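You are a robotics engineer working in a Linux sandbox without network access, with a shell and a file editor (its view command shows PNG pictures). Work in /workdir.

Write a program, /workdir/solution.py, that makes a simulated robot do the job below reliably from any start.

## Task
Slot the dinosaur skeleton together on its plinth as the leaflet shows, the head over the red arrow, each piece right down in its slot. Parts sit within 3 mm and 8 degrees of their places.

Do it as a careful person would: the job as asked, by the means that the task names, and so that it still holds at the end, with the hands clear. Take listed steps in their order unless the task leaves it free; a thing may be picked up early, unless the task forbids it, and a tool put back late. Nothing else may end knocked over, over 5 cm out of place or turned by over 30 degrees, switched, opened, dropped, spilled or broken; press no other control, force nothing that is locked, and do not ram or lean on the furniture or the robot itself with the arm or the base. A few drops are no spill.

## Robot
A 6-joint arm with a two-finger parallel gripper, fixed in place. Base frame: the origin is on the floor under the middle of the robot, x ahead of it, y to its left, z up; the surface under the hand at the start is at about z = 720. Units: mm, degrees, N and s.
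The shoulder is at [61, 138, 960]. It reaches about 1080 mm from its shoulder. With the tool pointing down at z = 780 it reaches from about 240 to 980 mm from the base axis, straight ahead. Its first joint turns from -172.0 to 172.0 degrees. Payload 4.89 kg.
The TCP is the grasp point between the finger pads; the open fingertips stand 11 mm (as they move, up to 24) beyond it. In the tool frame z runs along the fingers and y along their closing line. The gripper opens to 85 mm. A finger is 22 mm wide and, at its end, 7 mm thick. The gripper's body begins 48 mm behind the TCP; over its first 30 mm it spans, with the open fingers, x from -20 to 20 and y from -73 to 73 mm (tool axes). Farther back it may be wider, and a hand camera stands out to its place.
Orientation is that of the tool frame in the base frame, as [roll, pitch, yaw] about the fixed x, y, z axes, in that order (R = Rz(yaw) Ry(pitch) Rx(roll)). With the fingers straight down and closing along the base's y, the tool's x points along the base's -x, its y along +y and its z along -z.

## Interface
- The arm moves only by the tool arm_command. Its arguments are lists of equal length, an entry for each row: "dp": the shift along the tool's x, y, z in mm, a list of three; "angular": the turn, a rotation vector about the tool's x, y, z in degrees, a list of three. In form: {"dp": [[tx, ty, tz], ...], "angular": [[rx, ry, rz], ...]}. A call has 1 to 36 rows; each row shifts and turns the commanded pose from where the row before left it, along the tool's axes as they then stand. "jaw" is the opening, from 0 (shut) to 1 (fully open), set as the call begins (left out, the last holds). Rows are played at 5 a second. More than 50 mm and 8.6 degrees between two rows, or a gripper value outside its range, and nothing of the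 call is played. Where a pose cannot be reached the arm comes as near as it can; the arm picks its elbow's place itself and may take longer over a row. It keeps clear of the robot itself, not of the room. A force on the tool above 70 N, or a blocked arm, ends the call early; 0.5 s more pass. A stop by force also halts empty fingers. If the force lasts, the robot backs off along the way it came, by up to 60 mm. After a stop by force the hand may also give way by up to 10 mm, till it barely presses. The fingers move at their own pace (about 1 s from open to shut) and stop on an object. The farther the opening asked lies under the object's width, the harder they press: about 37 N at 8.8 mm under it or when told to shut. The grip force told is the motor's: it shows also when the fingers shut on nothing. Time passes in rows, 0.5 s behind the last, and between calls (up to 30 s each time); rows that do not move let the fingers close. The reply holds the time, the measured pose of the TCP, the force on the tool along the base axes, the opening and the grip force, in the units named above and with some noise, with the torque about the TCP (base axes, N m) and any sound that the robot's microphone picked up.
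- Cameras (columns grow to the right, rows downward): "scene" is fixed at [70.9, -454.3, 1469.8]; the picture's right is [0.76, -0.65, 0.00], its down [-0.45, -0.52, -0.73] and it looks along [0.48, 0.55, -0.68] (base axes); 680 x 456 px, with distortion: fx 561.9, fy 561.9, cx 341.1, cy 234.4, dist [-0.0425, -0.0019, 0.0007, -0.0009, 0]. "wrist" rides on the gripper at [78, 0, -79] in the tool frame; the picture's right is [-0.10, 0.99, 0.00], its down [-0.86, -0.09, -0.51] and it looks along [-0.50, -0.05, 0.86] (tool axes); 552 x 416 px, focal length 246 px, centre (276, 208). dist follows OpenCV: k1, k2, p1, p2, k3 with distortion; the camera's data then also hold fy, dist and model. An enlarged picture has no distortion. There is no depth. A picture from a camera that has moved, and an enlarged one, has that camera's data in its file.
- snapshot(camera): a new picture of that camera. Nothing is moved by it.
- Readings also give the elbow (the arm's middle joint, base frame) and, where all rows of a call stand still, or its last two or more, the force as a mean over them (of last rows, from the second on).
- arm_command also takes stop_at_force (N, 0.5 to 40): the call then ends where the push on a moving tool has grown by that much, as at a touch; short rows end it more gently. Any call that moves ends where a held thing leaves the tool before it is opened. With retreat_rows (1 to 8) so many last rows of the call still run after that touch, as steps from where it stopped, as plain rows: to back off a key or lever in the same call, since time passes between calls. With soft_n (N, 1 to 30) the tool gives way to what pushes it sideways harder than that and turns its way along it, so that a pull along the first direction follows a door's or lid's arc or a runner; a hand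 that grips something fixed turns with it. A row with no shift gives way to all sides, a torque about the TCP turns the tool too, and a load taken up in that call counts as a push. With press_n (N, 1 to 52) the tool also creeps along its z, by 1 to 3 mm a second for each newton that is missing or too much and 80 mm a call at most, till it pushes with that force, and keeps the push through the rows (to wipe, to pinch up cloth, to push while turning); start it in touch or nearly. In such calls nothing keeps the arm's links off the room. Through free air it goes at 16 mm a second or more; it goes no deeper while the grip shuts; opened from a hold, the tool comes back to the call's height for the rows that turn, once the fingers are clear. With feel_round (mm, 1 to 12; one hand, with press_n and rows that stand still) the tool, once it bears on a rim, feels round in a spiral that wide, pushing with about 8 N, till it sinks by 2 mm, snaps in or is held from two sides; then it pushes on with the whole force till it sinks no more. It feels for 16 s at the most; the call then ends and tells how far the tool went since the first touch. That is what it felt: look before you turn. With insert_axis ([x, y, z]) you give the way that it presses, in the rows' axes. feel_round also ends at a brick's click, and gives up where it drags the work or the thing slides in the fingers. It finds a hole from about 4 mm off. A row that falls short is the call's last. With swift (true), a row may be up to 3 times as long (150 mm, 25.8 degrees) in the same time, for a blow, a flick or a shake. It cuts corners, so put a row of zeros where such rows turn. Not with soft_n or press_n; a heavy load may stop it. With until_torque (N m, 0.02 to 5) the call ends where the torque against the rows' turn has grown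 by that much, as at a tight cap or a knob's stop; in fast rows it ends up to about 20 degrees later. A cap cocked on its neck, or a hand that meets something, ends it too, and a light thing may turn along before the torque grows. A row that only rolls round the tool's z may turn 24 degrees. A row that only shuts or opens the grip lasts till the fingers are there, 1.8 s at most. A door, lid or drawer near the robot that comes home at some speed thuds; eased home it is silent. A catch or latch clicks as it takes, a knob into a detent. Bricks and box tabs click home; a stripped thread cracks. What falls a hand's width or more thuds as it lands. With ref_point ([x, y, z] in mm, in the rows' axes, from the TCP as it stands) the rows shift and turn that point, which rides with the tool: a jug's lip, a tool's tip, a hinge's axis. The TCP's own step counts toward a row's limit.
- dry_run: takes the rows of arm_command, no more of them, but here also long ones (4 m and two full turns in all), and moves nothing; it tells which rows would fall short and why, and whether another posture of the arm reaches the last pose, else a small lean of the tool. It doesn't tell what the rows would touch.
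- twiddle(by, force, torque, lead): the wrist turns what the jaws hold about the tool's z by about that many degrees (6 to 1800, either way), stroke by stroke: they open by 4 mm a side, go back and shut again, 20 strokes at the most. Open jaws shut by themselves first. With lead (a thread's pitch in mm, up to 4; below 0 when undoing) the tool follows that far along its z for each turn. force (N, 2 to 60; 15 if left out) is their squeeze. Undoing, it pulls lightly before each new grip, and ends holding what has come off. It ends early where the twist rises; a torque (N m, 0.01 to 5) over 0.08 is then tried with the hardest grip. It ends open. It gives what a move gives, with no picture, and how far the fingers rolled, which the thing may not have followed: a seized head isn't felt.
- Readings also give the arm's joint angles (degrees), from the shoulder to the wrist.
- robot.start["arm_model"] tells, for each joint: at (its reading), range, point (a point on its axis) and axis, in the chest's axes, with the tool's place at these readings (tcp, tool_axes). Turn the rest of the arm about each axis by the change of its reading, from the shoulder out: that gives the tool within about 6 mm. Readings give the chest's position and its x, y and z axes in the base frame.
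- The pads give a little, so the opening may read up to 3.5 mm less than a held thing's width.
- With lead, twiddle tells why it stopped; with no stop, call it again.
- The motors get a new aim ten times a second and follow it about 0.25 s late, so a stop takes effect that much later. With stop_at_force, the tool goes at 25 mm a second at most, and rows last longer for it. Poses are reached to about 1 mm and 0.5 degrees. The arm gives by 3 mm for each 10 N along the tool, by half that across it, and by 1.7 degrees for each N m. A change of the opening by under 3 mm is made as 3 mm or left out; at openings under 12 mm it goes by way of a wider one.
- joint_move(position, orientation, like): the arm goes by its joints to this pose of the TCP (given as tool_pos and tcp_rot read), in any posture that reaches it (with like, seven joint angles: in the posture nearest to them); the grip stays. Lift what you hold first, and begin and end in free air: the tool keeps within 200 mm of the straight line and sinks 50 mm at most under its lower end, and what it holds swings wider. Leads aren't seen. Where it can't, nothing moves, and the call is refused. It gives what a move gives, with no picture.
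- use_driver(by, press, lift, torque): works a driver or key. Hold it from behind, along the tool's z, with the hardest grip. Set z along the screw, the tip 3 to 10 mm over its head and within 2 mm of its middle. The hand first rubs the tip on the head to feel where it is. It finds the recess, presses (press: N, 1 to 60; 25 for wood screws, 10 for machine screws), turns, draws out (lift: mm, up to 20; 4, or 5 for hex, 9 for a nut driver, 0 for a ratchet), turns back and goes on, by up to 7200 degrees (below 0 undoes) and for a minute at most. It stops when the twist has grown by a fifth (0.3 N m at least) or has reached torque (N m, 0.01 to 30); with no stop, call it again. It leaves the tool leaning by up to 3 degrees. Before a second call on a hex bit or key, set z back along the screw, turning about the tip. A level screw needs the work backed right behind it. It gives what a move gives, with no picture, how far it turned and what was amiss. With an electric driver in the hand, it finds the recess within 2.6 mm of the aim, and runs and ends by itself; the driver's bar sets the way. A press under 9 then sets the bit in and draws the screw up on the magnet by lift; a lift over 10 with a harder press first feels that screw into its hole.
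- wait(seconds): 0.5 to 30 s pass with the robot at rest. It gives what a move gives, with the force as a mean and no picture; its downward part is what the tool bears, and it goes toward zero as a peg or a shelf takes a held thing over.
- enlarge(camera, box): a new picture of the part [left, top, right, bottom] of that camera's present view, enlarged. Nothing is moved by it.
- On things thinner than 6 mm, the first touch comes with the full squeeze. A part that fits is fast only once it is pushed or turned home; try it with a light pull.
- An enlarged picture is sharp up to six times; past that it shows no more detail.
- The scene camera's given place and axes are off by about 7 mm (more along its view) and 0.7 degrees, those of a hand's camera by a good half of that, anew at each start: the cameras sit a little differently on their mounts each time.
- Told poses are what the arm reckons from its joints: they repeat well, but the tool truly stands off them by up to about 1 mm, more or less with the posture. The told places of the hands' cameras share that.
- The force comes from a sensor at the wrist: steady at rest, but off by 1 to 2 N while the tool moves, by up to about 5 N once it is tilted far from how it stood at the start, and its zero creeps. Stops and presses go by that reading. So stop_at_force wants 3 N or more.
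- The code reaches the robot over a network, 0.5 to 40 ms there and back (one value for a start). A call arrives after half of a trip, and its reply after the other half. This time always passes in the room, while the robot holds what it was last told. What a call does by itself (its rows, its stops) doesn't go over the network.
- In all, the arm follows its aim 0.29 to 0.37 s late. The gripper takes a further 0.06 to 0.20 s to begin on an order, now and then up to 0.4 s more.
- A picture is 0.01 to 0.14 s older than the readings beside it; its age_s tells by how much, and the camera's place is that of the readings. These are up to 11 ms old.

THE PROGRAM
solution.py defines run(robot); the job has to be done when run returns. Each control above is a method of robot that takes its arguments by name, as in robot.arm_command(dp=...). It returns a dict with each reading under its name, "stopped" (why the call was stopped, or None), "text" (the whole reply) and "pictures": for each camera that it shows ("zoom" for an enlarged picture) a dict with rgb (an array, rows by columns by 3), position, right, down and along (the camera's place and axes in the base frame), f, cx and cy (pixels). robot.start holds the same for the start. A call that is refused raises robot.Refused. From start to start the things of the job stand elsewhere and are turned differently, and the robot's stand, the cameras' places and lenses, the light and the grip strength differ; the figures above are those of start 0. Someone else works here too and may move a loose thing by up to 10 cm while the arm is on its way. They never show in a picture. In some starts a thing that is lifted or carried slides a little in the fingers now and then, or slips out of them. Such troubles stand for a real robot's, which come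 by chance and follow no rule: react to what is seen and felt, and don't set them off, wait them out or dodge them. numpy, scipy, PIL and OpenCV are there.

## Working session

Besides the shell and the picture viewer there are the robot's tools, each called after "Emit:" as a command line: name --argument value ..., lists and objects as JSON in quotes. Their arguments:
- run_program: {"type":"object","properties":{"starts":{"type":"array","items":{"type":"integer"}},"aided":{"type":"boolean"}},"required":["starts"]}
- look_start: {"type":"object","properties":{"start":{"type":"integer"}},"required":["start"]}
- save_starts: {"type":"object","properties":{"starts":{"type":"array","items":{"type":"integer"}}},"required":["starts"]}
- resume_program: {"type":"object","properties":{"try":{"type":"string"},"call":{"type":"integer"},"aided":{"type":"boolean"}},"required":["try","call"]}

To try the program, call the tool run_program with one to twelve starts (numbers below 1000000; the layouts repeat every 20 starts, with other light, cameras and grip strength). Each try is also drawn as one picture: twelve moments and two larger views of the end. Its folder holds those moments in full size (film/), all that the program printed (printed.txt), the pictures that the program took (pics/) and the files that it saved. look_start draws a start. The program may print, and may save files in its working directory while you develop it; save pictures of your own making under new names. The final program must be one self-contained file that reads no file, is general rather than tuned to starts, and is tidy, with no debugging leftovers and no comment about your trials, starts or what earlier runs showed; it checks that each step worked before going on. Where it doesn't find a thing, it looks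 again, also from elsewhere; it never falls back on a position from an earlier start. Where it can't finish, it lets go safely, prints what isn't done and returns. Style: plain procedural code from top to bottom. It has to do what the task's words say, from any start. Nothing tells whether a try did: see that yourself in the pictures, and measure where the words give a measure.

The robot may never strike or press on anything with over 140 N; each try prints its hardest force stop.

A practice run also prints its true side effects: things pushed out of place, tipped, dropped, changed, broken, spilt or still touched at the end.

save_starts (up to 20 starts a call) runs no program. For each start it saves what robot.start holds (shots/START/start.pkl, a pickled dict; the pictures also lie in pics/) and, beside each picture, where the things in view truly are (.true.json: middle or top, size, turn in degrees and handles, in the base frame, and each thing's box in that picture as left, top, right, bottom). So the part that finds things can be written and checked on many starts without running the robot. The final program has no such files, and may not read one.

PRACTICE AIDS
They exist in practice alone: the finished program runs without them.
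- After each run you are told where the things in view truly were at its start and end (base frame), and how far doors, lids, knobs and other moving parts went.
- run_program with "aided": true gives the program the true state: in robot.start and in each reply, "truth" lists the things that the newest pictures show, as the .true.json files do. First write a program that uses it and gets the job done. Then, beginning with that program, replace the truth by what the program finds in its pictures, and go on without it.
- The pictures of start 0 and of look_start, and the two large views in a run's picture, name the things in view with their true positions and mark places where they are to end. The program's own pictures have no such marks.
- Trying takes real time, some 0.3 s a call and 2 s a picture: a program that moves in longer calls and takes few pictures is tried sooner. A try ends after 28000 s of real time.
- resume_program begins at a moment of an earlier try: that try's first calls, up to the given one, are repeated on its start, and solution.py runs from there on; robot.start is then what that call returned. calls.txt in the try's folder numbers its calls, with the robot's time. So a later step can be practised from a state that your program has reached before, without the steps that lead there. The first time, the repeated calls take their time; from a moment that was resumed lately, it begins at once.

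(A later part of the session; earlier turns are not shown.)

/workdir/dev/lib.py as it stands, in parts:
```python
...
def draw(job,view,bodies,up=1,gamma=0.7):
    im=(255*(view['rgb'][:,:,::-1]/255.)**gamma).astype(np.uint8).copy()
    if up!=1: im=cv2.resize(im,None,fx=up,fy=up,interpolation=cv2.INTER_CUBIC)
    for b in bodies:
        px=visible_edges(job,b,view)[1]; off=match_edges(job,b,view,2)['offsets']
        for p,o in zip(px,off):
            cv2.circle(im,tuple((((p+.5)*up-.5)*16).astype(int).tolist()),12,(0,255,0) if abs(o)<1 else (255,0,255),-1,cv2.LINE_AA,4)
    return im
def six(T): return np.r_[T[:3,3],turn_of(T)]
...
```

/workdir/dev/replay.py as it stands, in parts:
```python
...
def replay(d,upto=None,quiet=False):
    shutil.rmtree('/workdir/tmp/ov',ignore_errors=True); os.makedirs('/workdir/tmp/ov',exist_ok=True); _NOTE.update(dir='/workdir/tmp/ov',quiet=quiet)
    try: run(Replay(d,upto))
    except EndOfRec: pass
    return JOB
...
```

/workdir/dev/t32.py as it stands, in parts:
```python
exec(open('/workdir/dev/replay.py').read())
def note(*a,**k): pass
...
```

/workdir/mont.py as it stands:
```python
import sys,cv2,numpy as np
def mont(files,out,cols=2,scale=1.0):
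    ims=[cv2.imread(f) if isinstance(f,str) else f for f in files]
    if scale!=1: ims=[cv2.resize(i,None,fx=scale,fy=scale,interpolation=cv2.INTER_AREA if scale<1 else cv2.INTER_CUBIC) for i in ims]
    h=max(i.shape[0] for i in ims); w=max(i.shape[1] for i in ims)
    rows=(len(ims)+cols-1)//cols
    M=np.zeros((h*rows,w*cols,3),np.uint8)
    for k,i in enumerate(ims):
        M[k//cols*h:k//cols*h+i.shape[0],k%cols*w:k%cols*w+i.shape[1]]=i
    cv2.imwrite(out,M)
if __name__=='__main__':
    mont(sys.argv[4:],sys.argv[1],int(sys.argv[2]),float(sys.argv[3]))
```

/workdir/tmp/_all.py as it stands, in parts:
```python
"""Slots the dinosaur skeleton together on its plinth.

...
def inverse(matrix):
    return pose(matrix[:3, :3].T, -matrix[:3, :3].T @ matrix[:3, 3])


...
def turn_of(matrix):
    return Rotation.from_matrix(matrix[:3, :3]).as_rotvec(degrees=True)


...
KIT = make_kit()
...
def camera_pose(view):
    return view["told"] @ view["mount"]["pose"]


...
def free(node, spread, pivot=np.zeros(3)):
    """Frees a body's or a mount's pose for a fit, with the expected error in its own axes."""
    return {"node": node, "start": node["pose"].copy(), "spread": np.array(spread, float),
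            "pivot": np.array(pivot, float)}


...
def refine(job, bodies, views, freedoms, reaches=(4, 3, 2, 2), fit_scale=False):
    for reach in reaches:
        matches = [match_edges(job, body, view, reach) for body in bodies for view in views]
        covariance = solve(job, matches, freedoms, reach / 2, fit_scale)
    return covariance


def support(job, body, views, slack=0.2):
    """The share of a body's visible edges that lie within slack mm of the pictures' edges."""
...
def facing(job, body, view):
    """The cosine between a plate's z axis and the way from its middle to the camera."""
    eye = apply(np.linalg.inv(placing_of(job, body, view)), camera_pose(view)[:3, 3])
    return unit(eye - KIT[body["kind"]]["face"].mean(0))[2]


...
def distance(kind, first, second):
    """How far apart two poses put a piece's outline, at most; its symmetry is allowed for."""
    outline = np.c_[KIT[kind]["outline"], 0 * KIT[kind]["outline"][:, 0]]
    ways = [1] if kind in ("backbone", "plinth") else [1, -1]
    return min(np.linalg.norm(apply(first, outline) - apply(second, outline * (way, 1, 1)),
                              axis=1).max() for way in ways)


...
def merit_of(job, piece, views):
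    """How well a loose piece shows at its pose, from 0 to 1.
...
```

View /workdir/tmp/m_057_start44.png

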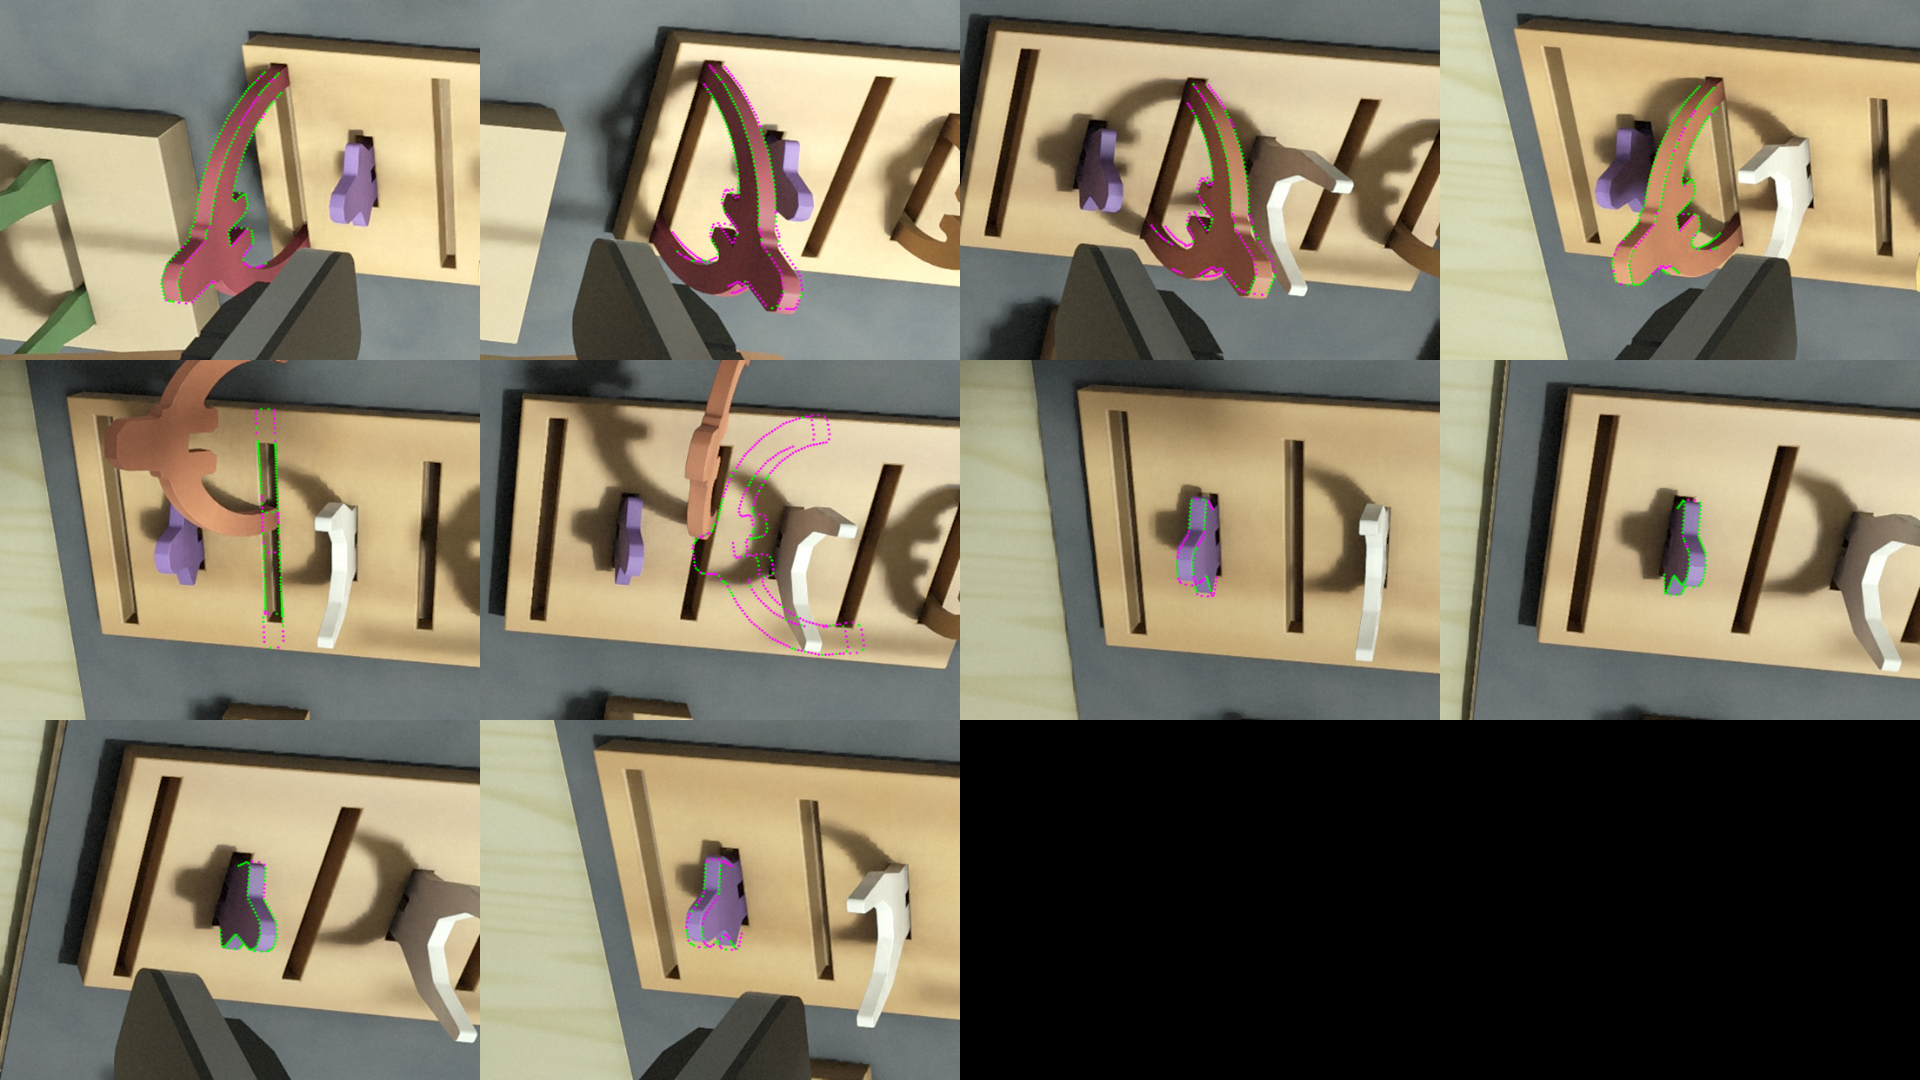

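```bash
cd /workdir && sed -n '/^def calibrate_hand_camera/,/^def work_frame/p' src/50_calib.py | head -60; cat > dev/t33.py <<'P'
# dump inspections
exec(open('/workdir/dev/replay.py').read())
def note(*a,**k): pass
_fr=fit_rolled; OUT=[]
def fit_rolled(job,piece):
    p0={k:piece[k] for k in piece if k!='views'}
    m=_fr(job,piece)
    strip=lambda b:{k:b[k] for k in b if k!='views'}
    j={k:job[k] for k in('work','scale','mounts')}; j['skeleton']=list(map(strip,job['skeleton'])); j['loose']=list(map(strip,job['loose']))
    vs=[{k:w[k] for k in('rgb','told','mount','f','tool','centre','hand')} for w in piece['views']]
    for w in vs: w['rgb']=cv2.imencode('.png',w['rgb'])[1]
    OUT.append(pickle.dumps((job['robot'].n,j,p0,strip(piece),vs,m)))
    return m
replay(sys.argv[1],int(sys.argv[2]),True)
pickle.dump(OUT,open(f'/workdir/tmp/insp_{sys.argv[1]}.pkl','wb'))
P
(SRC=tmp/src_057 timeout 570 python3 dev/t33.py 057_start44 640 &  SRC=tmp/src_057 timeout 270 python3 dev/t33.py 057_start45 400;  SRC=tmp/src_057 timeout 270 python3 dev/t33.py 057_start41 400; wait); ls -la tmp/insp*
```

```text
def calibrate_hand_camera(job):
    """Finds the hand camera's mounting error, the plinth's pose and the kit's size together."""
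    plinth, mount, work = job["plinth"], job["mounts"]["wrist"], work_frame(job)
    stations = [((0, 0, 240), 0, (0, 0)), ((0, 25, 175), 75, (0, 0)), ((0, 0, 190), 20, (20, 0)),
                ((25, 0, 190), 0, (0, 18)), ((-50, 0, 180), 0, (0, -18)),
                ((0, 0, 190), -20, (-20, 0)), ((0, -25, 175), -75, (0, 0)),
                ((0, 0, 150), 0, (0, 0))]
    views = []
    for position, yaw, lean in stations:
        move(job, work @ pointing_down(position, yaw) @ turn([*lean, 0]), settle=2)
        views.append(look(job, "wrist", corners_of(job, plinth), margin=30))
    matches = plinth_matches(job, views, 35)
    if len(matches) < 6:
        return False
    plinth["pose"] = shift(*plinth["pose"][:3, 3]) @ turn(heading(plinth["pose"][:3, 0]) * Z)
    freedoms = [free(plinth, [50, 50, 50, 0.05, 0.05, 10]), free(mount, [8, 8, 8, 1, 1, 1])]
    for softness in (60, 15, 4):
        solve(job, matches, [dict(f, spread=f["spread"] * softness ** 0.5) for f in freedoms],
              softness, fit_scale=True)
    views = [match["view"] for match in matches]
    refine(job, [plinth], views, freedoms, fit_scale=True)
    return support(job, plinth, views) > 0.75


def calibrate_scene_camera(job, views):
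    """Corrects the scene camera's pose so that it sees the plinth where the hand camera does."""
    plinth, mount = job["plinth"], job["mounts"]["scene"]
    matches = plinth_matches(job, views, 35)
    if not matches:
        return False
    freedoms = [free(mount, [10, 10, 15, 1, 1, 1])]
    for softness in (60, 15, 4):
        solve(job, matches, freedoms, softness)
    views = [match["view"] for match in matches]
    refine(job, [plinth], views, freedoms)
    return support(job, plinth, views) > 0.55


-rw-r--r-- 1 agent agent  7878633 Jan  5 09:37 tmp/insp_057_start41.pkl
-rw-r--r-- 1 agent agent 23981273 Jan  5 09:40 tmp/insp_057_start44.pkl
-rw-r--r-- 1 agent agent  7582914 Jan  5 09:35 tmp/insp_057_start45.pkl

tmp/insp:
total 364536
drwxr-xr-x  2 agent agent   12288 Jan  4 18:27 .
drwxr-xr-x 27 agent agent    4096 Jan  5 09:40 ..
-rw-r--r--  1 agent agent 2090074 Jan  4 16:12 032_start17_0090.pkl
-rw-r--r--  1 agent agent 2090074 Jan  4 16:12 032_start17_0096.pkl
-rw-r--r--  1 agent agent 2090074 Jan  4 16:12 032_start17_0102.pkl
-rw-r--r--  1 agent agent 2089649 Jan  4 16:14 032_start17_0181.pkl
-rw-r--r--  1 agent agent 2089671 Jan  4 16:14 032_start17_0194.pkl
-rw-r--r--  1 agent agent 2089671 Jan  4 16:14 032_start17_0207.pkl
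-rw-r--r--  1 agent agent 2089671 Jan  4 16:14 032_start17_0220.pkl
-rw-r--r--  1 agent agent 2089882 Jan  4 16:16 032_start17_0251.pkl
-rw-r--r--  1 agent agent 2089920 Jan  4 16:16 032_start17_0268.pkl
-rw-r--r--  1 agent agent 2090153 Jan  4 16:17 032_start17_0447.pkl
-rw-r--r--  1 agent agent 2090153 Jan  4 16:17 032_start17_0453.pkl
-rw-r--r--  1 agent agent 2090153 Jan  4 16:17 032_start17_0459.pkl
-rw-r--r--  1 agent agent 2090231 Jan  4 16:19 032_start17_0677.pkl
-rw-r--r--  1 agent agent 2090253 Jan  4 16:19 032_start17_0697.pkl
-rw-r--r--  1 agent agent 2090231 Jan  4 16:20 032_start17_0728.pkl
-rw-r--r--  1 agent agent 2090231 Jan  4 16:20 032_start17_0734.pkl
-rw-r--r--  1 agent agent 2090231 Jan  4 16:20 032_start17_0740.pkl
-rw-r--r--  1 agent agent 2090020 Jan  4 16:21 032_start17_0822.pkl
-rw-r--r--  1 agent agent 2090020 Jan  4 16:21 032_start17_0828.pkl
-rw-r--r--  1 agent agent 2090020 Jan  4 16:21 032_start17_0834.pkl
-rw-r--r--  1 agent agent 2090281 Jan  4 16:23 032_start17_0990.pkl
-rw-r--r--  1 agent agent 2090281 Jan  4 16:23 032_start17_0996.pkl
-rw-r--r--  1 agent agent 2090281 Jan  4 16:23 032_start17_1002.pkl
-rw-r--r--  1 agent agent 2090070 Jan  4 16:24 032_start17_1128.pkl
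-rw-r--r--  1 agent agent 2090070 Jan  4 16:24 032_start17_1134.pkl
-rw-r--r--  1 agent agent 2090070 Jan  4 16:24 032_start17_1140.pkl
-rw-r--r--  1 agent agent 2090070 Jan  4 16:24 032_start17_1175.pkl
-rw-r--r--  1 agent agent 2090070 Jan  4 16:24 032_start17_1181.pkl
-rw-r--r--  1 agent agent 2090070 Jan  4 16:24 032_start17_1187.pkl
-rw-r--r--  1 agent agent 2089608 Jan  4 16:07 032_start4_0089.pkl
-rw-r--r--  1 agent agent 2089608 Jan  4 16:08 032_start4_0139.pkl
-rw-r--r--  1 agent agent 2089664 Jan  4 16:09 032_start4_0161.pkl
-rw-r--r--  1 agent agent 2089687 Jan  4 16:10 032_start4_0286.pkl
-rw-r--r--  1 agent agent 2089698 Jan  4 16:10 032_start4_0292.pkl
-rw-r--r--  1 agent agent 2089698 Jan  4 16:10 032_start4_0298.pkl
-rw-r--r--  1 agent agent 2089698 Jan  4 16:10 032_start4_0304.pkl
-rw-r--r--  1 agent agent 2089687 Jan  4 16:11 032_start4_0335.pkl
-rw-r--r--  1 agent agent 2089719 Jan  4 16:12 032_start4_0358.pkl
-rw-r--r--  1 agent agent 2089709 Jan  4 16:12 032_start4_0372.pkl
-rw-r--r--  1 agent agent 2089687 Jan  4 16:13 032_start4_0403.pkl
-rw-r--r--  1 agent agent 2089687 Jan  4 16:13 032_start4_0409.pkl
-rw-r--r--  1 agent agent 2089687 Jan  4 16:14 032_start4_0440.pkl
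-rw-r--r--  1 agent agent 2089687 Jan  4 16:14 032_start4_0446.pkl
-rw-r--r--  1 agent agent 2089687 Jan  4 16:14 032_start4_0452.pkl
-rw-r--r--  1 agent agent 2089882 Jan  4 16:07 032_start6_0118.pkl
-rw-r--r--  1 agent agent 2089910 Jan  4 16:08 032_start6_0239.pkl
-rw-r--r--  1 agent agent 2089948 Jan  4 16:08 032_start6_0262.pkl
-rw-r--r--  1 agent agent 2089948 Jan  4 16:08 032_start6_0278.pkl
-rw-r--r--  1 agent agent 2089948 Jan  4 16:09 032_start6_0305.pkl
-rw-r--r--  1 agent agent 2089948 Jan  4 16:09 032_start6_0328.pkl
-rw-r--r--  1 agent agent 2089948 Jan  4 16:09 032_start6_0356.pkl
-rw-r--r--  1 agent agent 2089948 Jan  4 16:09 032_start6_0385.pkl
-rw-r--r--  1 agent agent 2089948 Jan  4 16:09 032_start6_0408.pkl
-rw-r--r--  1 agent agent 2089948 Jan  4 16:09 032_start6_0431.pkl
-rw-r--r--  1 agent agent 2089948 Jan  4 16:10 032_start6_0453.pkl
-rw-r--r--  1 agent agent 2089948 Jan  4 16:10 032_start6_0475.pkl
-rw-r--r--  1 agent agent 2088511 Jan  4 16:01 034_start18_0082.pkl
-rw-r--r--  1 agent agent 2088501 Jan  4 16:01 034_start18_0101.pkl
-rw-r--r--  1 agent agent 2088501 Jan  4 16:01 034_start18_0109.pkl
-rw-r--r--  1 agent agent 2089384 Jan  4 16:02 034_start18_0140.pkl
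-rw-r--r--  1 agent agent 2089384 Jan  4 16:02 034_start18_0159.pkl
-rw-r--r--  1 agent agent 2088521 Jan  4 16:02 034_start18_0187.pkl
-rw-r--r--  1 agent agent 2088946 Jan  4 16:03 034_start18_0218.pkl
-rw-r--r--  1 agent agent 2088946 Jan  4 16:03 034_start18_0237.pkl
-rw-r--r--  1 agent agent 2088946 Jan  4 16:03 034_start18_0256.pkl
-rw-r--r--  1 agent agent 2088946 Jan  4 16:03 034_start18_0275.pkl
-rw-r--r--  1 agent agent 2088521 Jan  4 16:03 034_start18_0303.pkl
-rw-r--r--  1 agent agent 2088936 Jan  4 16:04 034_start18_0334.pkl
-rw-r--r--  1 agent agent 2088936 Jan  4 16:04 034_start18_0340.pkl
-rw-r--r--  1 agent agent 2088936 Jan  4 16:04 034_start18_0346.pkl
-rw-r--r--  1 agent agent 2088936 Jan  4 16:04 034_start18_0352.pkl
-rw-r--r--  1 agent agent 2088936 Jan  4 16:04 034_start18_0358.pkl
-rw-r--r--  1 agent agent 2088936 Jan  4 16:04 034_start18_0364.pkl
-rw-r--r--  1 agent agent 2088511 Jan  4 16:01 034_start3_0082.pkl
-rw-r--r--  1 agent agent 2088501 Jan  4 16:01 034_start3_0101.pkl
-rw-r--r--  1 agent agent 2088501 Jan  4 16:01 034_start3_0120.pkl
-rw-r--r--  1 agent agent 2088501 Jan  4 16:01 034_start3_0139.pkl
-rw-r--r--  1 agent agent 2088070 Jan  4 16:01 034_start3_0167.pkl
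-rw-r--r--  1 agent agent 2088060 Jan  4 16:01 034_start3_0186.pkl
-rw-r--r--  1 agent agent 2088060 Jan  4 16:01 034_start3_0205.pkl
-rw-r--r--  1 agent agent 2088060 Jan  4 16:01 034_start3_0224.pkl
-rw-r--r--  1 agent agent 2087845 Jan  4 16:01 034_start3_0252.pkl
-rw-r--r--  1 agent agent 2089367 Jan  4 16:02 034_start3_0283.pkl
-rw-r--r--  1 agent agent 2089367 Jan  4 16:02 034_start3_0289.pkl
-rw-r--r--  1 agent agent 2089367 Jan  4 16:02 034_start3_0295.pkl
-rw-r--r--  1 agent agent 2089367 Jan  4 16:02 034_start3_0301.pkl
-rw-r--r--  1 agent agent 2089367 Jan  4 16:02 034_start3_0307.pkl
-rw-r--r--  1 agent agent 2089367 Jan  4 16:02 034_start3_0313.pkl
-rw-r--r--  1 agent agent 2089367 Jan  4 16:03 034_start3_0344.pkl
-rw-r--r--  1 agent agent 1394589 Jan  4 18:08 037_start3_0044.pkl
-rw-r--r--  1 agent agent 1394626 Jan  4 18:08 037_start3_0059.pkl
-rw-r--r--  1 agent agent 2089841 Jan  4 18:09 037_start3_0090.pkl
-rw-r--r--  1 agent agent 1394626 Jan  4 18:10 037_start3_0111.pkl
-rw-r--r--  1 agent agent 1394627 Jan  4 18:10 037_start3_0140.pkl
-rw-r--r--  1 agent agent 1394649 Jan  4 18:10 037_start3_0169.pkl
-rw-r--r--  1 agent agent 1394671 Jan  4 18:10 037_start3_0183.pkl
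-rw-r--r--  1 agent agent 1394671 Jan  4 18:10 037_start3_0243.pkl
-rw-r--r--  1 agent agent 1394693 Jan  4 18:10 037_start3_0258.pkl
-rw-r--r--  1 agent agent 1394671 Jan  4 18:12 037_start3_0287.pkl
-rw-r--r--  1 agent agent 1394693 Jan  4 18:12 037_start3_0319.pkl
-rw-r--r--  1 agent agent 1394715 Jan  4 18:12 037_start3_0350.pkl
-rw-r--r--  1 agent agent 1394737 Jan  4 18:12 037_start3_0381.pkl
-rw-r--r--  1 agent agent 1394759 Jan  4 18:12 037_start3_0395.pkl
-rw-r--r--  1 agent agent 2090219 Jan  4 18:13 037_start3_0426.pkl
-rw-r--r--  1 agent agent 1394967 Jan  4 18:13 037_start3_0458.pkl
-rw-r--r--  1 agent agent 1394989 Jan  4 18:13 037_start3_0489.pkl
-rw-r--r--  1 agent agent 1395011 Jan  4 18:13 037_start3_0503.pkl
-rw-r--r--  1 agent agent 1395011 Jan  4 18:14 037_start3_0535.pkl
-rw-r--r--  1 agent agent 1395033 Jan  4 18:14 037_start3_0550.pkl
-rw-r--r--  1 agent agent 2090042 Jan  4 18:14 037_start3_0581.pkl
-rw-r--r--  1 agent agent 2090042 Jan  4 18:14 037_start3_0587.pkl
-rw-r--r--  1 agent agent 1394799 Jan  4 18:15 037_start3_0606.pkl
-rw-r--r--  1 agent agent 1394812 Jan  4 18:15 037_start3_0666.pkl
-rw-r--r--  1 agent agent 1394566 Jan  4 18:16 037_start3_0695.pkl
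-rw-r--r--  1 agent agent 1394588 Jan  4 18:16 037_start3_0769.pkl
-rw-r--r--  1 agent agent 1394575 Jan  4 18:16 037_start3_0798.pkl
-rw-r--r--  1 agent agent 1394589 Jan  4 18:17 037_start4_0044.pkl
-rw-r--r--  1 agent agent 1394626 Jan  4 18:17 037_start4_0058.pkl
-rw-r--r--  1 agent agent 1394576 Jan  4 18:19 037_start4_0087.pkl
-rw-r--r--  1 agent agent 1394627 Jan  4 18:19 037_start4_0117.pkl
-rw-r--r--  1 agent agent 1394649 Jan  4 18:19 037_start4_0147.pkl
-rw-r--r--  1 agent agent 1394671 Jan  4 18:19 037_start4_0208.pkl
-rw-r--r--  1 agent agent 1394693 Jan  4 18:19 037_start4_0223.pkl
-rw-r--r--  1 agent agent 2089926 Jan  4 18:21 037_start4_0254.pkl
-rw-r--r--  1 agent agent 1394693 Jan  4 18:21 037_start4_0275.pkl
-rw-r--r--  1 agent agent 1394693 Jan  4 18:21 037_start4_0306.pkl
-rw-r--r--  1 agent agent 1394715 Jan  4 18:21 037_start4_0321.pkl
-rw-r--r--  1 agent agent 2089948 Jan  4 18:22 037_start4_0352.pkl
-rw-r--r--  1 agent agent 1394702 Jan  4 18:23 037_start4_0385.pkl
-rw-r--r--  1 agent agent 1394724 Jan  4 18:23 037_start4_0400.pkl
-rw-r--r--  1 agent agent 1394702 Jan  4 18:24 037_start4_0429.pkl
-rw-r--r--  1 agent agent 1394724 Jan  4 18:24 037_start4_0460.pkl
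-rw-r--r--  1 agent agent 1394746 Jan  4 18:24 037_start4_0474.pkl
-rw-r--r--  1 agent agent 1394746 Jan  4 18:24 037_start4_0506.pkl
-rw-r--r--  1 agent agent 1394768 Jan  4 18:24 037_start4_0537.pkl
-rw-r--r--  1 agent agent 1394790 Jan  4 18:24 037_start4_0569.pkl
-rw-r--r--  1 agent agent 1394812 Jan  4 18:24 037_start4_0583.pkl
-rw-r--r--  1 agent agent 1394812 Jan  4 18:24 037_start4_0639.pkl
-rw-r--r--  1 agent agent 1394834 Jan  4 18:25 037_start4_0653.pkl
-rw-r--r--  1 agent agent 1394834 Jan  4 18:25 037_start4_0723.pkl
-rw-r--r--  1 agent agent 1394855 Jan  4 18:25 037_start4_0825.pkl
-rw-r--r--  1 agent agent 1394877 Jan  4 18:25 037_start4_0840.pkl
-rw-r--r--  1 agent agent 2090107 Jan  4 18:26 037_start4_0871.pkl
-rw-r--r--  1 agent agent 2090118 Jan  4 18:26 037_start4_0884.pkl
-rw-r--r--  1 agent agent 1394589 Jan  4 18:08 037_start6_0044.pkl
-rw-r--r--  1 agent agent 1394626 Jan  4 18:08 037_start6_0059.pkl
-rw-r--r--  1 agent agent 1394589 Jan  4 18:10 037_start6_0088.pkl
-rw-r--r--  1 agent agent 1394627 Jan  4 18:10 037_start6_0117.pkl
-rw-r--r--  1 agent agent 1394649 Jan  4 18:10 037_start6_0147.pkl
-rw-r--r--  1 agent agent 1394671 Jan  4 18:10 037_start6_0159.pkl
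-rw-r--r--  1 agent agent 1394671 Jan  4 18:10 037_start6_0206.pkl
-rw-r--r--  1 agent agent 1394693 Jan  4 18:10 037_start6_0221.pkl
-rw-r--r--  1 agent agent 1394671 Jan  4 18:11 037_start6_0250.pkl
-rw-r--r--  1 agent agent 1394693 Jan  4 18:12 037_start6_0281.pkl
-rw-r--r--  1 agent agent 1394715 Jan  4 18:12 037_start6_0296.pkl
-rw-r--r--  1 agent agent 1394693 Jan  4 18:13 037_start6_0325.pkl
-rw-r--r--  1 agent agent 1394715 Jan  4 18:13 037_start6_0336.pkl
-rw-r--r--  1 agent agent 1394715 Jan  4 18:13 037_start6_0368.pkl
-rw-r--r--  1 agent agent 1394737 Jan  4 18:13 037_start6_0382.pkl
-rw-r--r--  1 agent agent 2089970 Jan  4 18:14 037_start6_0413.pkl
-rw-r--r--  1 agent agent 1394737 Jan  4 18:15 037_start6_0433.pkl
-rw-r--r--  1 agent agent 2090197 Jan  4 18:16 037_start6_0464.pkl
-rw-r--r--  1 agent agent 1394958 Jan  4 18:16 037_start6_0484.pkl
-rw-r--r--  1 agent agent 1394958 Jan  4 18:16 037_start6_0516.pkl
-rw-r--r--  1 agent agent 1394980 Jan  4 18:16 037_start6_0530.pkl
-rw-r--r--  1 agent agent 1394980 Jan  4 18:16 037_start6_0561.pkl
-rw-r--r--  1 agent agent 1395002 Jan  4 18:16 037_start6_0575.pkl
-rw-r--r--  1 agent agent 2090014 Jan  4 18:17 037_start6_0606.pkl
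-rw-r--r--  1 agent agent 1394768 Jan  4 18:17 037_start6_0637.pkl
-rw-r--r--  1 agent agent 2090253 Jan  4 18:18 037_start6_0668.pkl
-rw-r--r--  1 agent agent 1395011 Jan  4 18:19 037_start6_0688.pkl
-rw-r--r--  1 agent agent 1395001 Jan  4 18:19 037_start6_0719.pkl
-rw-r--r--  1 agent agent 1395023 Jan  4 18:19 037_start6_0770.pkl
-rw-r--r--  1 agent agent 1395045 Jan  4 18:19 037_start6_0863.pkl
-rw-r--r--  1 agent agent 1395067 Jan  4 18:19 037_start6_0968.pkl
-rw-r--r--  1 agent agent 1395089 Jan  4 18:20 037_start6_0982.pkl
-rw-r--r--  1 agent agent 1395088 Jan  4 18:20 037_start6_1049.pkl
-rw-r--r--  1 agent agent 1395110 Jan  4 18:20 037_start6_1064.pkl
-rw-r--r--  1 agent agent 2090346 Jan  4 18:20 037_start6_1095.pkl
-rw-r--r--  1 agent agent 2090346 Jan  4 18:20 037_start6_1101.pkl
-rw-r--r--  1 agent agent 2090357 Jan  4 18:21 037_start6_1114.pkl
-rw-r--r--  1 agent agent 2090357 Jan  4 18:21 037_start6_1129.pkl
-rw-r--r--  1 agent agent 2090357 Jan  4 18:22 037_start6_1143.pkl
-rw-r--r--  1 agent agent 2090346 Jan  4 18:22 037_start6_1174.pkl
-rw-r--r--  1 agent agent 2090346 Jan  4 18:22 037_start6_1180.pkl
-rw-r--r--  1 agent agent 2090346 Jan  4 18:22 037_start6_1186.pkl
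-rw-r--r--  1 agent agent 2090357 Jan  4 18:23 037_start6_1200.pkl
-rw-r--r--  1 agent agent 2090357 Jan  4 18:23 037_start6_1213.pkl
-rw-r--r--  1 agent agent 2090357 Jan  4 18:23 037_start6_1227.pkl
-rw-r--r--  1 agent agent 2090346 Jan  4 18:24 037_start6_1258.pkl
-rw-r--r--  1 agent agent 2090346 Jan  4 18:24 037_start6_1264.pkl
-rw-r--r--  1 agent agent 2090346 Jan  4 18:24 037_start6_1270.pkl
-rw-r--r--  1 agent agent 2090346 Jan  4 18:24 037_start6_1276.pkl
-rw-r--r--  1 agent agent 2090346 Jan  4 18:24 037_start6_1282.pkl
-rw-r--r--  1 agent agent 2090346 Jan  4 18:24 037_start6_1288.pkl
-rw-r--r--  1 agent agent 2090346 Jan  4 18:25 037_start6_1319.pkl
-rw-r--r--  1 agent agent 2090357 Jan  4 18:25 037_start6_1332.pkl
-rw-r--r--  1 agent agent 2090346 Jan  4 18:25 037_start6_1363.pkl
-rw-r--r--  1 agent agent 2090346 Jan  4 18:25 037_start6_1369.pkl
-rw-r--r--  1 agent agent 2090357 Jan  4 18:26 037_start6_1382.pkl
-rw-r--r--  1 agent agent 2090346 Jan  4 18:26 037_start6_1413.pkl
-rw-r--r--  1 agent agent 2090346 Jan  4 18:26 037_start6_1419.pkl
-rw-r--r--  1 agent agent 2090357 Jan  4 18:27 037_start6_1432.pkl
-rw-r--r--  1 agent agent 2090357 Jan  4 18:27 037_start6_1445.pkl
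```

```bash
cd /workdir && cat > dev/t34.py <<'P'
exec(open('/workdir/dev/lib.py').read())
def note(*a,**k): pass
def load(r):
    for b in pickle.load(open(f'/workdir/tmp/insp_{r}.pkl','rb')):
        n,j,p0,p,vs,m=pickle.loads(b)
        for w in vs:
            w['rgb']=cv2.imdecode(w['rgb'],1); w['tone']=t=cv2.GaussianBlur(60*np.log(np.float32(w['rgb'])+45),(0,0),.8); w['noise']=max(np.median(np.linalg.norm(t[:,2:]-t[:,:-2],axis=2))/2,.15)
        yield n,j,p0,p,vs,m
if sys.argv[0].endswith('t34.py'):
 for r in sys.argv[1:]:
  for n,j,p0,p,vs,m in load(r):
    if m<0.6: continue
    if n<50: print(r,'mount',six(j['mounts']['wrist']['pose']))
    mid=KIT[p['kind']]['face'].mean(0)*j['scale']
    views=[dict(v,mount=dict(v['mount'])) for v in vs]; q=dict(p)
    refine(j,[q],views,[free(q,[2,2,2,2,2,1],mid)]+[free(v['mount'],[.5,.5,.3,1e-3,1e-3,1e-3]) for v in views],(6,4,3,2,2))
    sh=np.array([(camera_pose(a)-camera_pose(b))[:3,3] for a,b in zip(views,vs)]); s=np.sign((camera_pose(vs[0])-camera_pose(vs[1]))[1,3])
    m1=merit_of(j,q,views)
    q2=dict(p); b=vs[0]['mount']['pose']
    refine(j,[q2],vs,[free(q2,[2,2,2,2,2,1],mid),free(vs[0]['mount'],[1e-3,1e-3,1e-3,.4,.4,.4])],(6,4,3,2,2))
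    print(n,p['kind'][:6],len(vs),'%.2f -> %.2f'%(m,m1),'rel',s*(sh[0]-sh[1]),'moved %.1f'%distance(p['kind'],p['pose'],q['pose']),'| rot %.2f'%merit_of(j,q2,vs),camera_pose(vs[0])[:3,:3]@turn_of(inverse(b)@vs[0]['mount']['pose']))
P
python3 dev/t34.py 057_start44 057_start45 057_start41
```

```text
057_start44 mount [-1.35 -5.08  3.73  0.21 -0.51  0.18]Traceback (most recent call last):
  File "/workdir/dev/t34.py", line 18, in <module>
    m1=merit_of(j,q,views)
  File "/workdir/tmp/_all.py", line 1046, in merit_of
    corners = corners_of(job, piece)
  File "/workdir/tmp/_all.py", line 658, in corners_of
    return apply(placing_of(job, body, {"tool": tool_pose(job)}), np.c_[outline, 0 * outline[:, 0]])
                                                ~~~~~~~~~^^^^^
  File "/workdir/tmp/_all.py", line 539, in tool_pose
    reading = job["reading"]
              ~~~^^^^^^^^^^^
KeyError: 'reading'
```

```bash
cd /workdir && sed -i "s/        yield n,j,p0/        j['reading']={'tcp_rot':[0,0,0],'tool_pos':[0,0,0]}\n        yield n,j,p0/" dev/t34.py && python3 dev/t34.py 057_start44 057_start45 057_start41
```

```text
057_start44 mount [-1.35 -5.08  3.73  0.21 -0.51  0.18]
44 forele 2 0.94 -> 0.98 rel [0.68 0.37 0.15] moved 0.5 | rot 0.97 [ 0.07 -0.02  0.33]
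74 hind l 2 0.87 -> 0.99 rel [0.84 0.93 0.06] moved 1.0 | rot 0.98 [ 0.06 -0.05  0.36]
105 backbo 2 0.91 -> 0.93 rel [ 0.23 -0.87 -0.34] moved 0.6 | rot 0.92 [-0.04 -0.17  0.32]
151 large  2 0.88 -> 0.96 rel [1.02 0.34 0.36] moved 1.1 | rot 0.96 [-0.12 -0.02  0.35]
184 large  2 0.84 -> 0.98 rel [0.86 1.32 0.32] moved 1.6 | rot 0.97 [-0.21  0.04  0.26]
188 large  4 0.76 -> 0.98 rel [0.85 1.12 0.35] moved 1.3 | rot 0.98 [-0.21 -0.2   0.24]
219 medium 2 0.84 -> 0.97 rel [0.97 0.36 0.31] moved 0.6 | rot 0.97 [-0.05  0.01  0.37]
223 medium 4 0.78 -> 0.97 rel [0.92 0.22 0.36] moved 0.8 | rot 0.97 [-0.17  0.04  0.28]
264 medium 2 0.94 -> 0.95 rel [1.07 0.03 0.56] moved 0.7 | rot 0.95 [-0.21  0.04  0.35]
268 medium 4 0.88 -> 0.97 rel [1.06 0.01 0.63] moved 0.7 | rot 0.96 [-0.13  0.06  0.28]
299 medium 2 0.86 -> 0.97 rel [0.87 1.06 0.27] moved 1.3 | rot 0.97 [-0.09  0.04  0.32]
330 small  2 0.85 -> 0.93 rel [0.77 0.6  0.29] moved 1.2 | rot 0.93 [-0.07  0.04  0.32]
361 small  2 0.86 -> 0.91 rel [0.86 0.87 0.34] moved 1.2 | rot 0.95 [-0.07 -0.03  0.33]
393 tail b 2 0.88 -> 0.94 rel [0.75 0.53 0.24] moved 0.9 | rot 0.94 [-0.05 -0.02  0.28]
468 tail b 2 0.71 -> 0.94 rel [1.33 0.37 0.48] moved 0.7 | rot 0.94 [-0.09 -0.03  0.5 ]
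472 tail b 4 0.73 -> 0.96 rel [1.33 0.42 0.5 ] moved 1.1 | rot 0.95 [-0.18 -0.13  0.33]
476 tail b 2 0.92 -> 0.95 rel [0.35 0.54 0.11] moved 0.8 | rot 0.95 [-0.03 -0.01  0.13]
581 tail b 2 0.81 -> 0.94 rel [0.82 0.33 0.26] moved 0.6 | rot 0.94 [-0.02 -0.02  0.32]
585 tail b 4 0.78 -> 0.96 rel [0.82 0.19 0.28] moved 0.7 | rot 0.96 [-0.21  0.24  0.23]
626 tail b 2 0.87 -> 0.95 rel [0.81 0.23 0.31] moved 0.3 | rot 0.95 [-0.07 -0.02  0.3 ]
057_start45 mount [-1.76 -2.5  -0.23  0.91  0.16  0.17]
44 forele 2 0.95 -> 0.97 rel [-0.38  0.13 -0.43] moved 0.3 | rot 0.97 [ 0.26 -0.01 -0.08]
74 hind l 2 0.90 -> 0.91 rel [ 0.05  0.38 -0.54] moved 0.6 | rot 0.92 [ 0.36 -0.03  0.07]
104 backbo 2 0.84 -> 0.85 rel [-0.3  -0.24 -0.46] moved 1.1 | rot 0.85 [ 0.06 -0.36  0.04]
108 backbo 4 0.76 -> 0.81 rel [-0.64 -0.39 -0.58] moved 0.5 | rot 0.85 [ 0.12 -0.48 -0.03]
166 large  2 0.93 -> 0.93 rel [-0.32  0.6  -0.18] moved 0.9 | rot 0.93 [ 0.08  0.01 -0.1 ]
198 large  2 0.96 -> 0.95 rel [ 0.02  1.11 -0.05] moved 1.5 | rot 0.97 [-0.02 -0.   -0.02]
252 medium 2 0.94 -> 0.95 rel [-0.3   0.63 -0.23] moved 0.9 | rot 0.96 [ 0.12 -0.01 -0.09]
284 medium 2 0.93 -> 0.95 rel [0.13 0.58 0.  ] moved 0.8 | rot 0.95 [-0.01 -0.01  0.03]
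316 small  2 0.92 -> 0.94 rel [-0.19  0.6  -0.16] moved 0.9 | rot 0.94 [ 0.11  0.01 -0.07]
348 small  2 0.93 -> 0.95 rel [-0.32  0.86 -0.18] moved 1.3 | rot 0.95 [ 0.09 -0.01 -0.11]
380 tail b 2 0.93 -> 0.93 rel [ 0.02  0.21 -0.06] moved 0.4 | rot 0.93 [ 0.06 -0.03  0.02]
057_start41 mount [ -4.04  -0.32 -10.32   0.22   0.31   0.05]
44 forele 2 0.96 -> 0.97 rel [ 0.03  1.07 -0.06] moved 1.3 | rot 0.96 [0.07 0.01 0.01]
74 hind l 2 0.88 -> 0.91 rel [ 0.24  1.02 -0.17] moved 1.2 | rot 0.89 [ 0.1  -0.04  0.05]
104 backbo 2 0.77 -> 0.78 rel [-0.03 -0.32 -0.61] moved 0.5 | rot 0.79 [ 0.09 -0.44  0.  ]
108 backbo 4 0.76 -> 0.79 rel [-0.41 -0.39 -0.8 ] moved 0.5 | rot 0.84 [-0.11 -1.    0.38]
142 large  2 0.94 -> 0.96 rel [ 0.12  1.76 -0.  ] moved 2.3 | rot 0.94 [ 0.05 -0.01  0.12]
173 large  2 0.91 -> 0.95 rel [-0.11  1.97 -0.08] moved 2.7 | rot 0.90 [-0.18 -0.02 -0.12]
204 medium 2 0.92 -> 0.94 rel [-0.01  1.01 -0.06] moved 1.5 | rot 0.92 [0.02 0.01 0.01]
235 medium 2 0.93 -> 0.95 rel [0.3  0.74 0.06] moved 1.0 | rot 0.93 [-0.01 -0.02  0.13]
267 small  2 0.88 -> 0.91 rel [0.38 1.02 0.16] moved 1.5 | rot 0.87 [-0.07 -0.04  0.15]
298 small  2 0.91 -> 0.91 rel [0.23 0.81 0.04] moved 1.2 | rot 0.91 [0.04 0.01 0.17]
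330 tail b 2 0.94 -> 0.95 rel [-0.04  0.52 -0.03] moved 0.9 | rot 0.93 [ 0.   -0.01 -0.01]
378 tail b 2 0.92 -> 0.94 rel [0.16 0.45 0.05] moved 0.7 | rot 0.92 [-0.01 -0.02  0.06]
```

```bash
cd /workdir && cat > dev/t35.py <<'P'
exec(open('/workdir/dev/t34.py').read())
ims=[]
for r in sys.argv[1:]:
  for n,j,p0,p,vs,m in load(r):
    if p['kind']=='backbone':
        print(n,m,[round(support(j,p,[v],.5),2) for v in vs],six(inverse(j['work'])@p['pose']),p['pose'][2,:3])
        q=dict(p); mid=KIT['backbone']['face'].mean(0)*j['scale']
        for k in range(2):
            refine(j,[q],vs,[free(q,[5,5,5,5,2,2],mid)],(8,6,4,3,2,2))
            print('   ',merit_of(j,q,vs),[round(support(j,q,[v],.5),2) for v in vs],six(inverse(p['pose'])@q['pose']))
        s=j['scale']; refine(j,[q],vs,[free(q,[5,5,5,5,2,2],mid)],(8,6,4,3,2,2),True); print('   scale',s,j['scale'],merit_of(j,q,vs)); j['scale']=s
        if len(vs)==4: ims+=[cv2.resize(draw(j,w,[p]),(480,360)) for w in vs]
cv2.imwrite('/workdir/tmp/m.png',np.vstack([np.hstack(ims[i:i+4]) for i in range(0,len(ims),4)]))
P
python3 dev/t35.py 057_start45 057_start41
```

```text
104 0.8370412625974522 [np.float64(0.81), np.float64(0.85)] [107.83  38.11  28.77  64.26  78.19  77.57] [ 0.01  1.   -0.01]
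    0.8326678075679788 [np.float64(0.81), np.float64(0.85)] [ 0.    0.01 -0.   -0.01 -0.   -0.02]
    0.8359003612854156 [np.float64(0.81), np.float64(0.85)] [-0.    0.   -0.   -0.    0.   -0.01]
   scale 1.0303377977469843 1.0334302028384421 0.8463005339435544
108 0.755827393565787 [np.float64(0.76), np.float64(0.55), np.float64(0.87), np.float64(0.83)] [107.49  38.1   29.23  63.3   77.29  78.02] [0.   1.   0.01]
    0.755345790791755 [np.float64(0.77), np.float64(0.55), np.float64(0.87), np.float64(0.82)] [ 0.01 -0.   -0.   -0.   -0.   -0.  ]
    0.7556347524561741 [np.float64(0.76), np.float64(0.55), np.float64(0.87), np.float64(0.82)] [-0.   -0.    0.    0.01 -0.   -0.  ]
   scale 1.030337798438754 1.031821765656763 0.7770491803278688
104 0.7714285714285715 [np.float64(0.83), np.float64(0.7)] [114.79  47.23  27.92  66.43  74.23  74.27] [ 0.01  1.   -0.  ]
    0.7465766634522661 [np.float64(0.82), np.float64(0.66)] [-0.01 -0.12  0.08 -0.16  0.01 -0.02]
    0.7407907425265189 [np.float64(0.83), np.float64(0.64)] [-0.02 -0.17  0.13 -0.24  0.   -0.04]
   scale 0.9969402346124774 1.0041169712350813 0.6766130594845959
108 0.7619603267211201 [np.float64(0.82), np.float64(0.51), np.float64(0.89), np.float64(0.8)] [114.16  47.04  28.89  65.79  73.56  74.45] [0.   1.   0.01]
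    0.7582652664332944 [np.float64(0.82), np.float64(0.5), np.float64(0.88), np.float64(0.8)] [-0.    0.   -0.   -0.01 -0.   -0.  ]
    0.7614741345779852 [np.float64(0.81), np.float64(0.51), np.float64(0.89), np.float64(0.81)] [ 0.   -0.01  0.    0.   -0.   -0.  ]
   scale 0.9969402333284253 0.9948550027761865 0.7533592989289192
```

View /workdir/tmp/m.png

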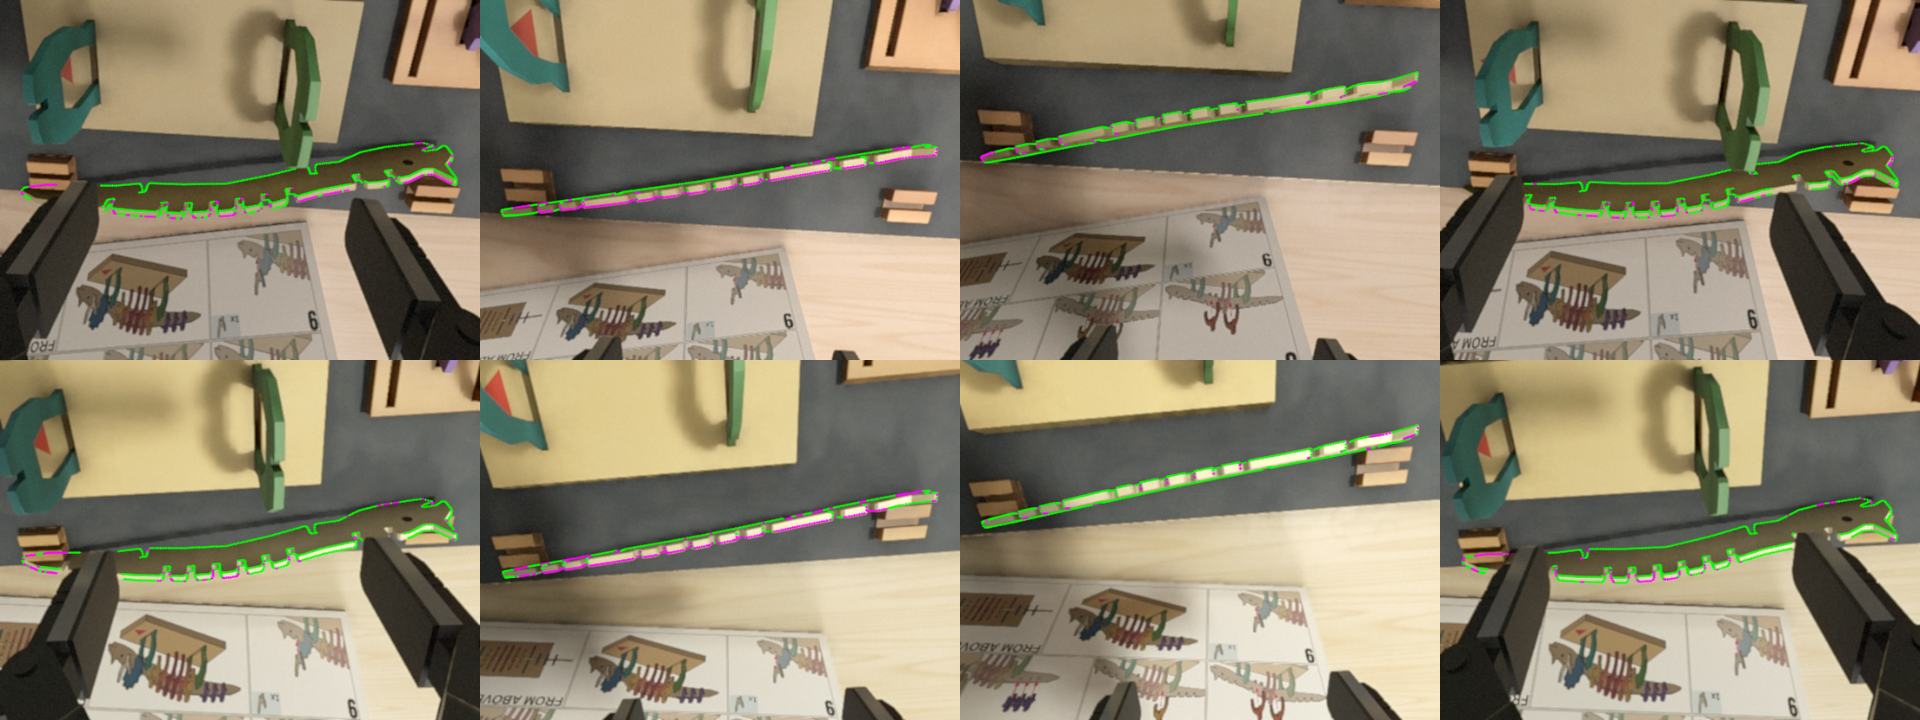

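```bash
cd /workdir && cat > dev/t35.py <<'P'
exec(open('/workdir/dev/t34.py').read())
for r in sys.argv[1:]:
  for n,j,p0,p,vs,m in load(r):
    f=np.array([abs(facing(j,p,v)) for v in vs])
    if f.min()<0.2: print(n,p['kind'],'%.2f'%m,f,np.array([support(j,p,[v],.5) for v in vs]),'%.2f'%support(j,p,[v for v,k in zip(vs,f) if k>.15] or vs,.5))
P
python3 dev/t35.py 057_start45 057_start41 057_start44; grep -h "inspect backbone" runs/04[6-9]*/notes.txt runs/05*/notes.txt | awk '{print $5}' | sort -n | tr '\n' ' '; sed -n '/^def plinth_matches/,/^def calibrate_hand/p' src/50_calib.py
```

```text
104 backbone 0.84 [0.61 0.1 ] [0.81 0.85] 0.81
108 backbone 0.76 [0.6  0.08 0.12 0.61] [0.76 0.55 0.87 0.83] 0.80
104 backbone 0.77 [0.61 0.1 ] [0.83 0.7 ] 0.83
108 backbone 0.76 [0.6  0.09 0.08 0.62] [0.82 0.51 0.89 0.8 ] 0.81
105 backbone 0.91 [0.62 0.1 ] [0.91 0.91] 0.91
235 medium rib 0.46 [0.01 0.58] [0.81 0.41] 0.41
264 medium rib 0.94 [0.05 0.63] [0.91 0.95] 0.95
268 medium rib 0.88 [0.05 0.63 0.72 0.14] [0.69 0.94 0.96 0.75] 0.96
549 tail bone 0.45 [0.66 0.09] [0.47 0.41] 0.47
553 tail bone 0.24 [0.19 0.07] [0.64 0.29] 0.64
561 tail bone 0.32 [0.06 0.  ] [0.89 0.89] 0.92
569 tail bone 0.32 [0.04 0.02] [0.89 0.89] 0.92
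577 tail bone 0.29 [0.03 0.02] [0.84 0.58] 0.74
597 tail bone 0.31 [0.05 0.48] [0.81 0.25] 0.25
638 tail bone 0.32 [0.41 0.16] [0.56 0.42] 0.53
0.20 0.27 0.30 0.30 0.33 0.33 0.39 0.44 0.60 0.63 0.63 0.67 0.70 0.70 0.70 0.70 0.70 0.70 0.70 0.70 0.76 0.76 0.81 0.81 0.82 0.85 0.85 0.85 0.85 0.85 0.85 0.86 0.86 0.86 0.87 0.87 0.88 0.88 0.88 0.88 0.89 0.90 0.90 0.91 0.91 0.91 def plinth_matches(job, views, span):
    """The plinth's edges in each view that shows it, wherever the camera's error puts them."""
    plinth = job["plinth"]
    fits = [(fit_plinth(job, plinth["pose"], view, span), view) for view in views if view]
    return [dict(match_edges(job, fit, view, 2), body=plinth) for fit, view in fits if fit]


def calibrate_hand_camera(job):
```

```bash
cd /workdir && grep "inspect backbone" runs/04[6-9]*/notes.txt runs/05*/notes.txt | awk '$5>0.55 && $5<0.75' | cut -c6-120
```

```text
046_start30/notes.txt:151 inspect backbone 0.55 0.67 [115.17 47.16 31.33 69.23 -69.49 -69.01]
046_start32/notes.txt:106 inspect backbone 0.81 0.63 [118.47 36.57 29.12 73.29 62.85 62.78]
046_start32/notes.txt:139 inspect backbone 0.81 0.63 [118.70 36.32 28.74 73.27 62.81 62.81]
046_start32/notes.txt:184 inspect backbone 0.80 0.60 [118.46 36.37 29.23 73.19 62.77 62.82]
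051_start30/notes.txt:95 inspect backbone 0.00 0.70 [114.63 47.34 31.40 69.17 69.46 69.46]
052_start113/notes.txt:95 inspect backbone 0.00 0.70 [117.41 49.28 32.15 69.32 69.22 69.22]
052_start118/notes.txt:95 inspect backbone 0.00 0.70 [113.71 47.31 31.29 69.45 69.02 69.02]
052_start124/notes.txt:95 inspect backbone 0.00 0.70 [105.14 50.63 28.51 64.19 76.68 76.68]
052_start127/notes.txt:95 inspect backbone 0.00 0.70 [119.60 39.61 32.94 69.49 -68.96 -68.96]
052_start130/notes.txt:95 inspect backbone 0.00 0.70 [114.33 46.92 31.01 69.18 69.44 69.44]
052_start131/notes.txt:95 inspect backbone 0.00 0.70 [116.38 35.41 30.23 73.18 62.83 62.83]
052_start32/notes.txt:95 inspect backbone 0.00 0.70 [118.50 36.35 28.38 73.09 62.98 62.98]
```

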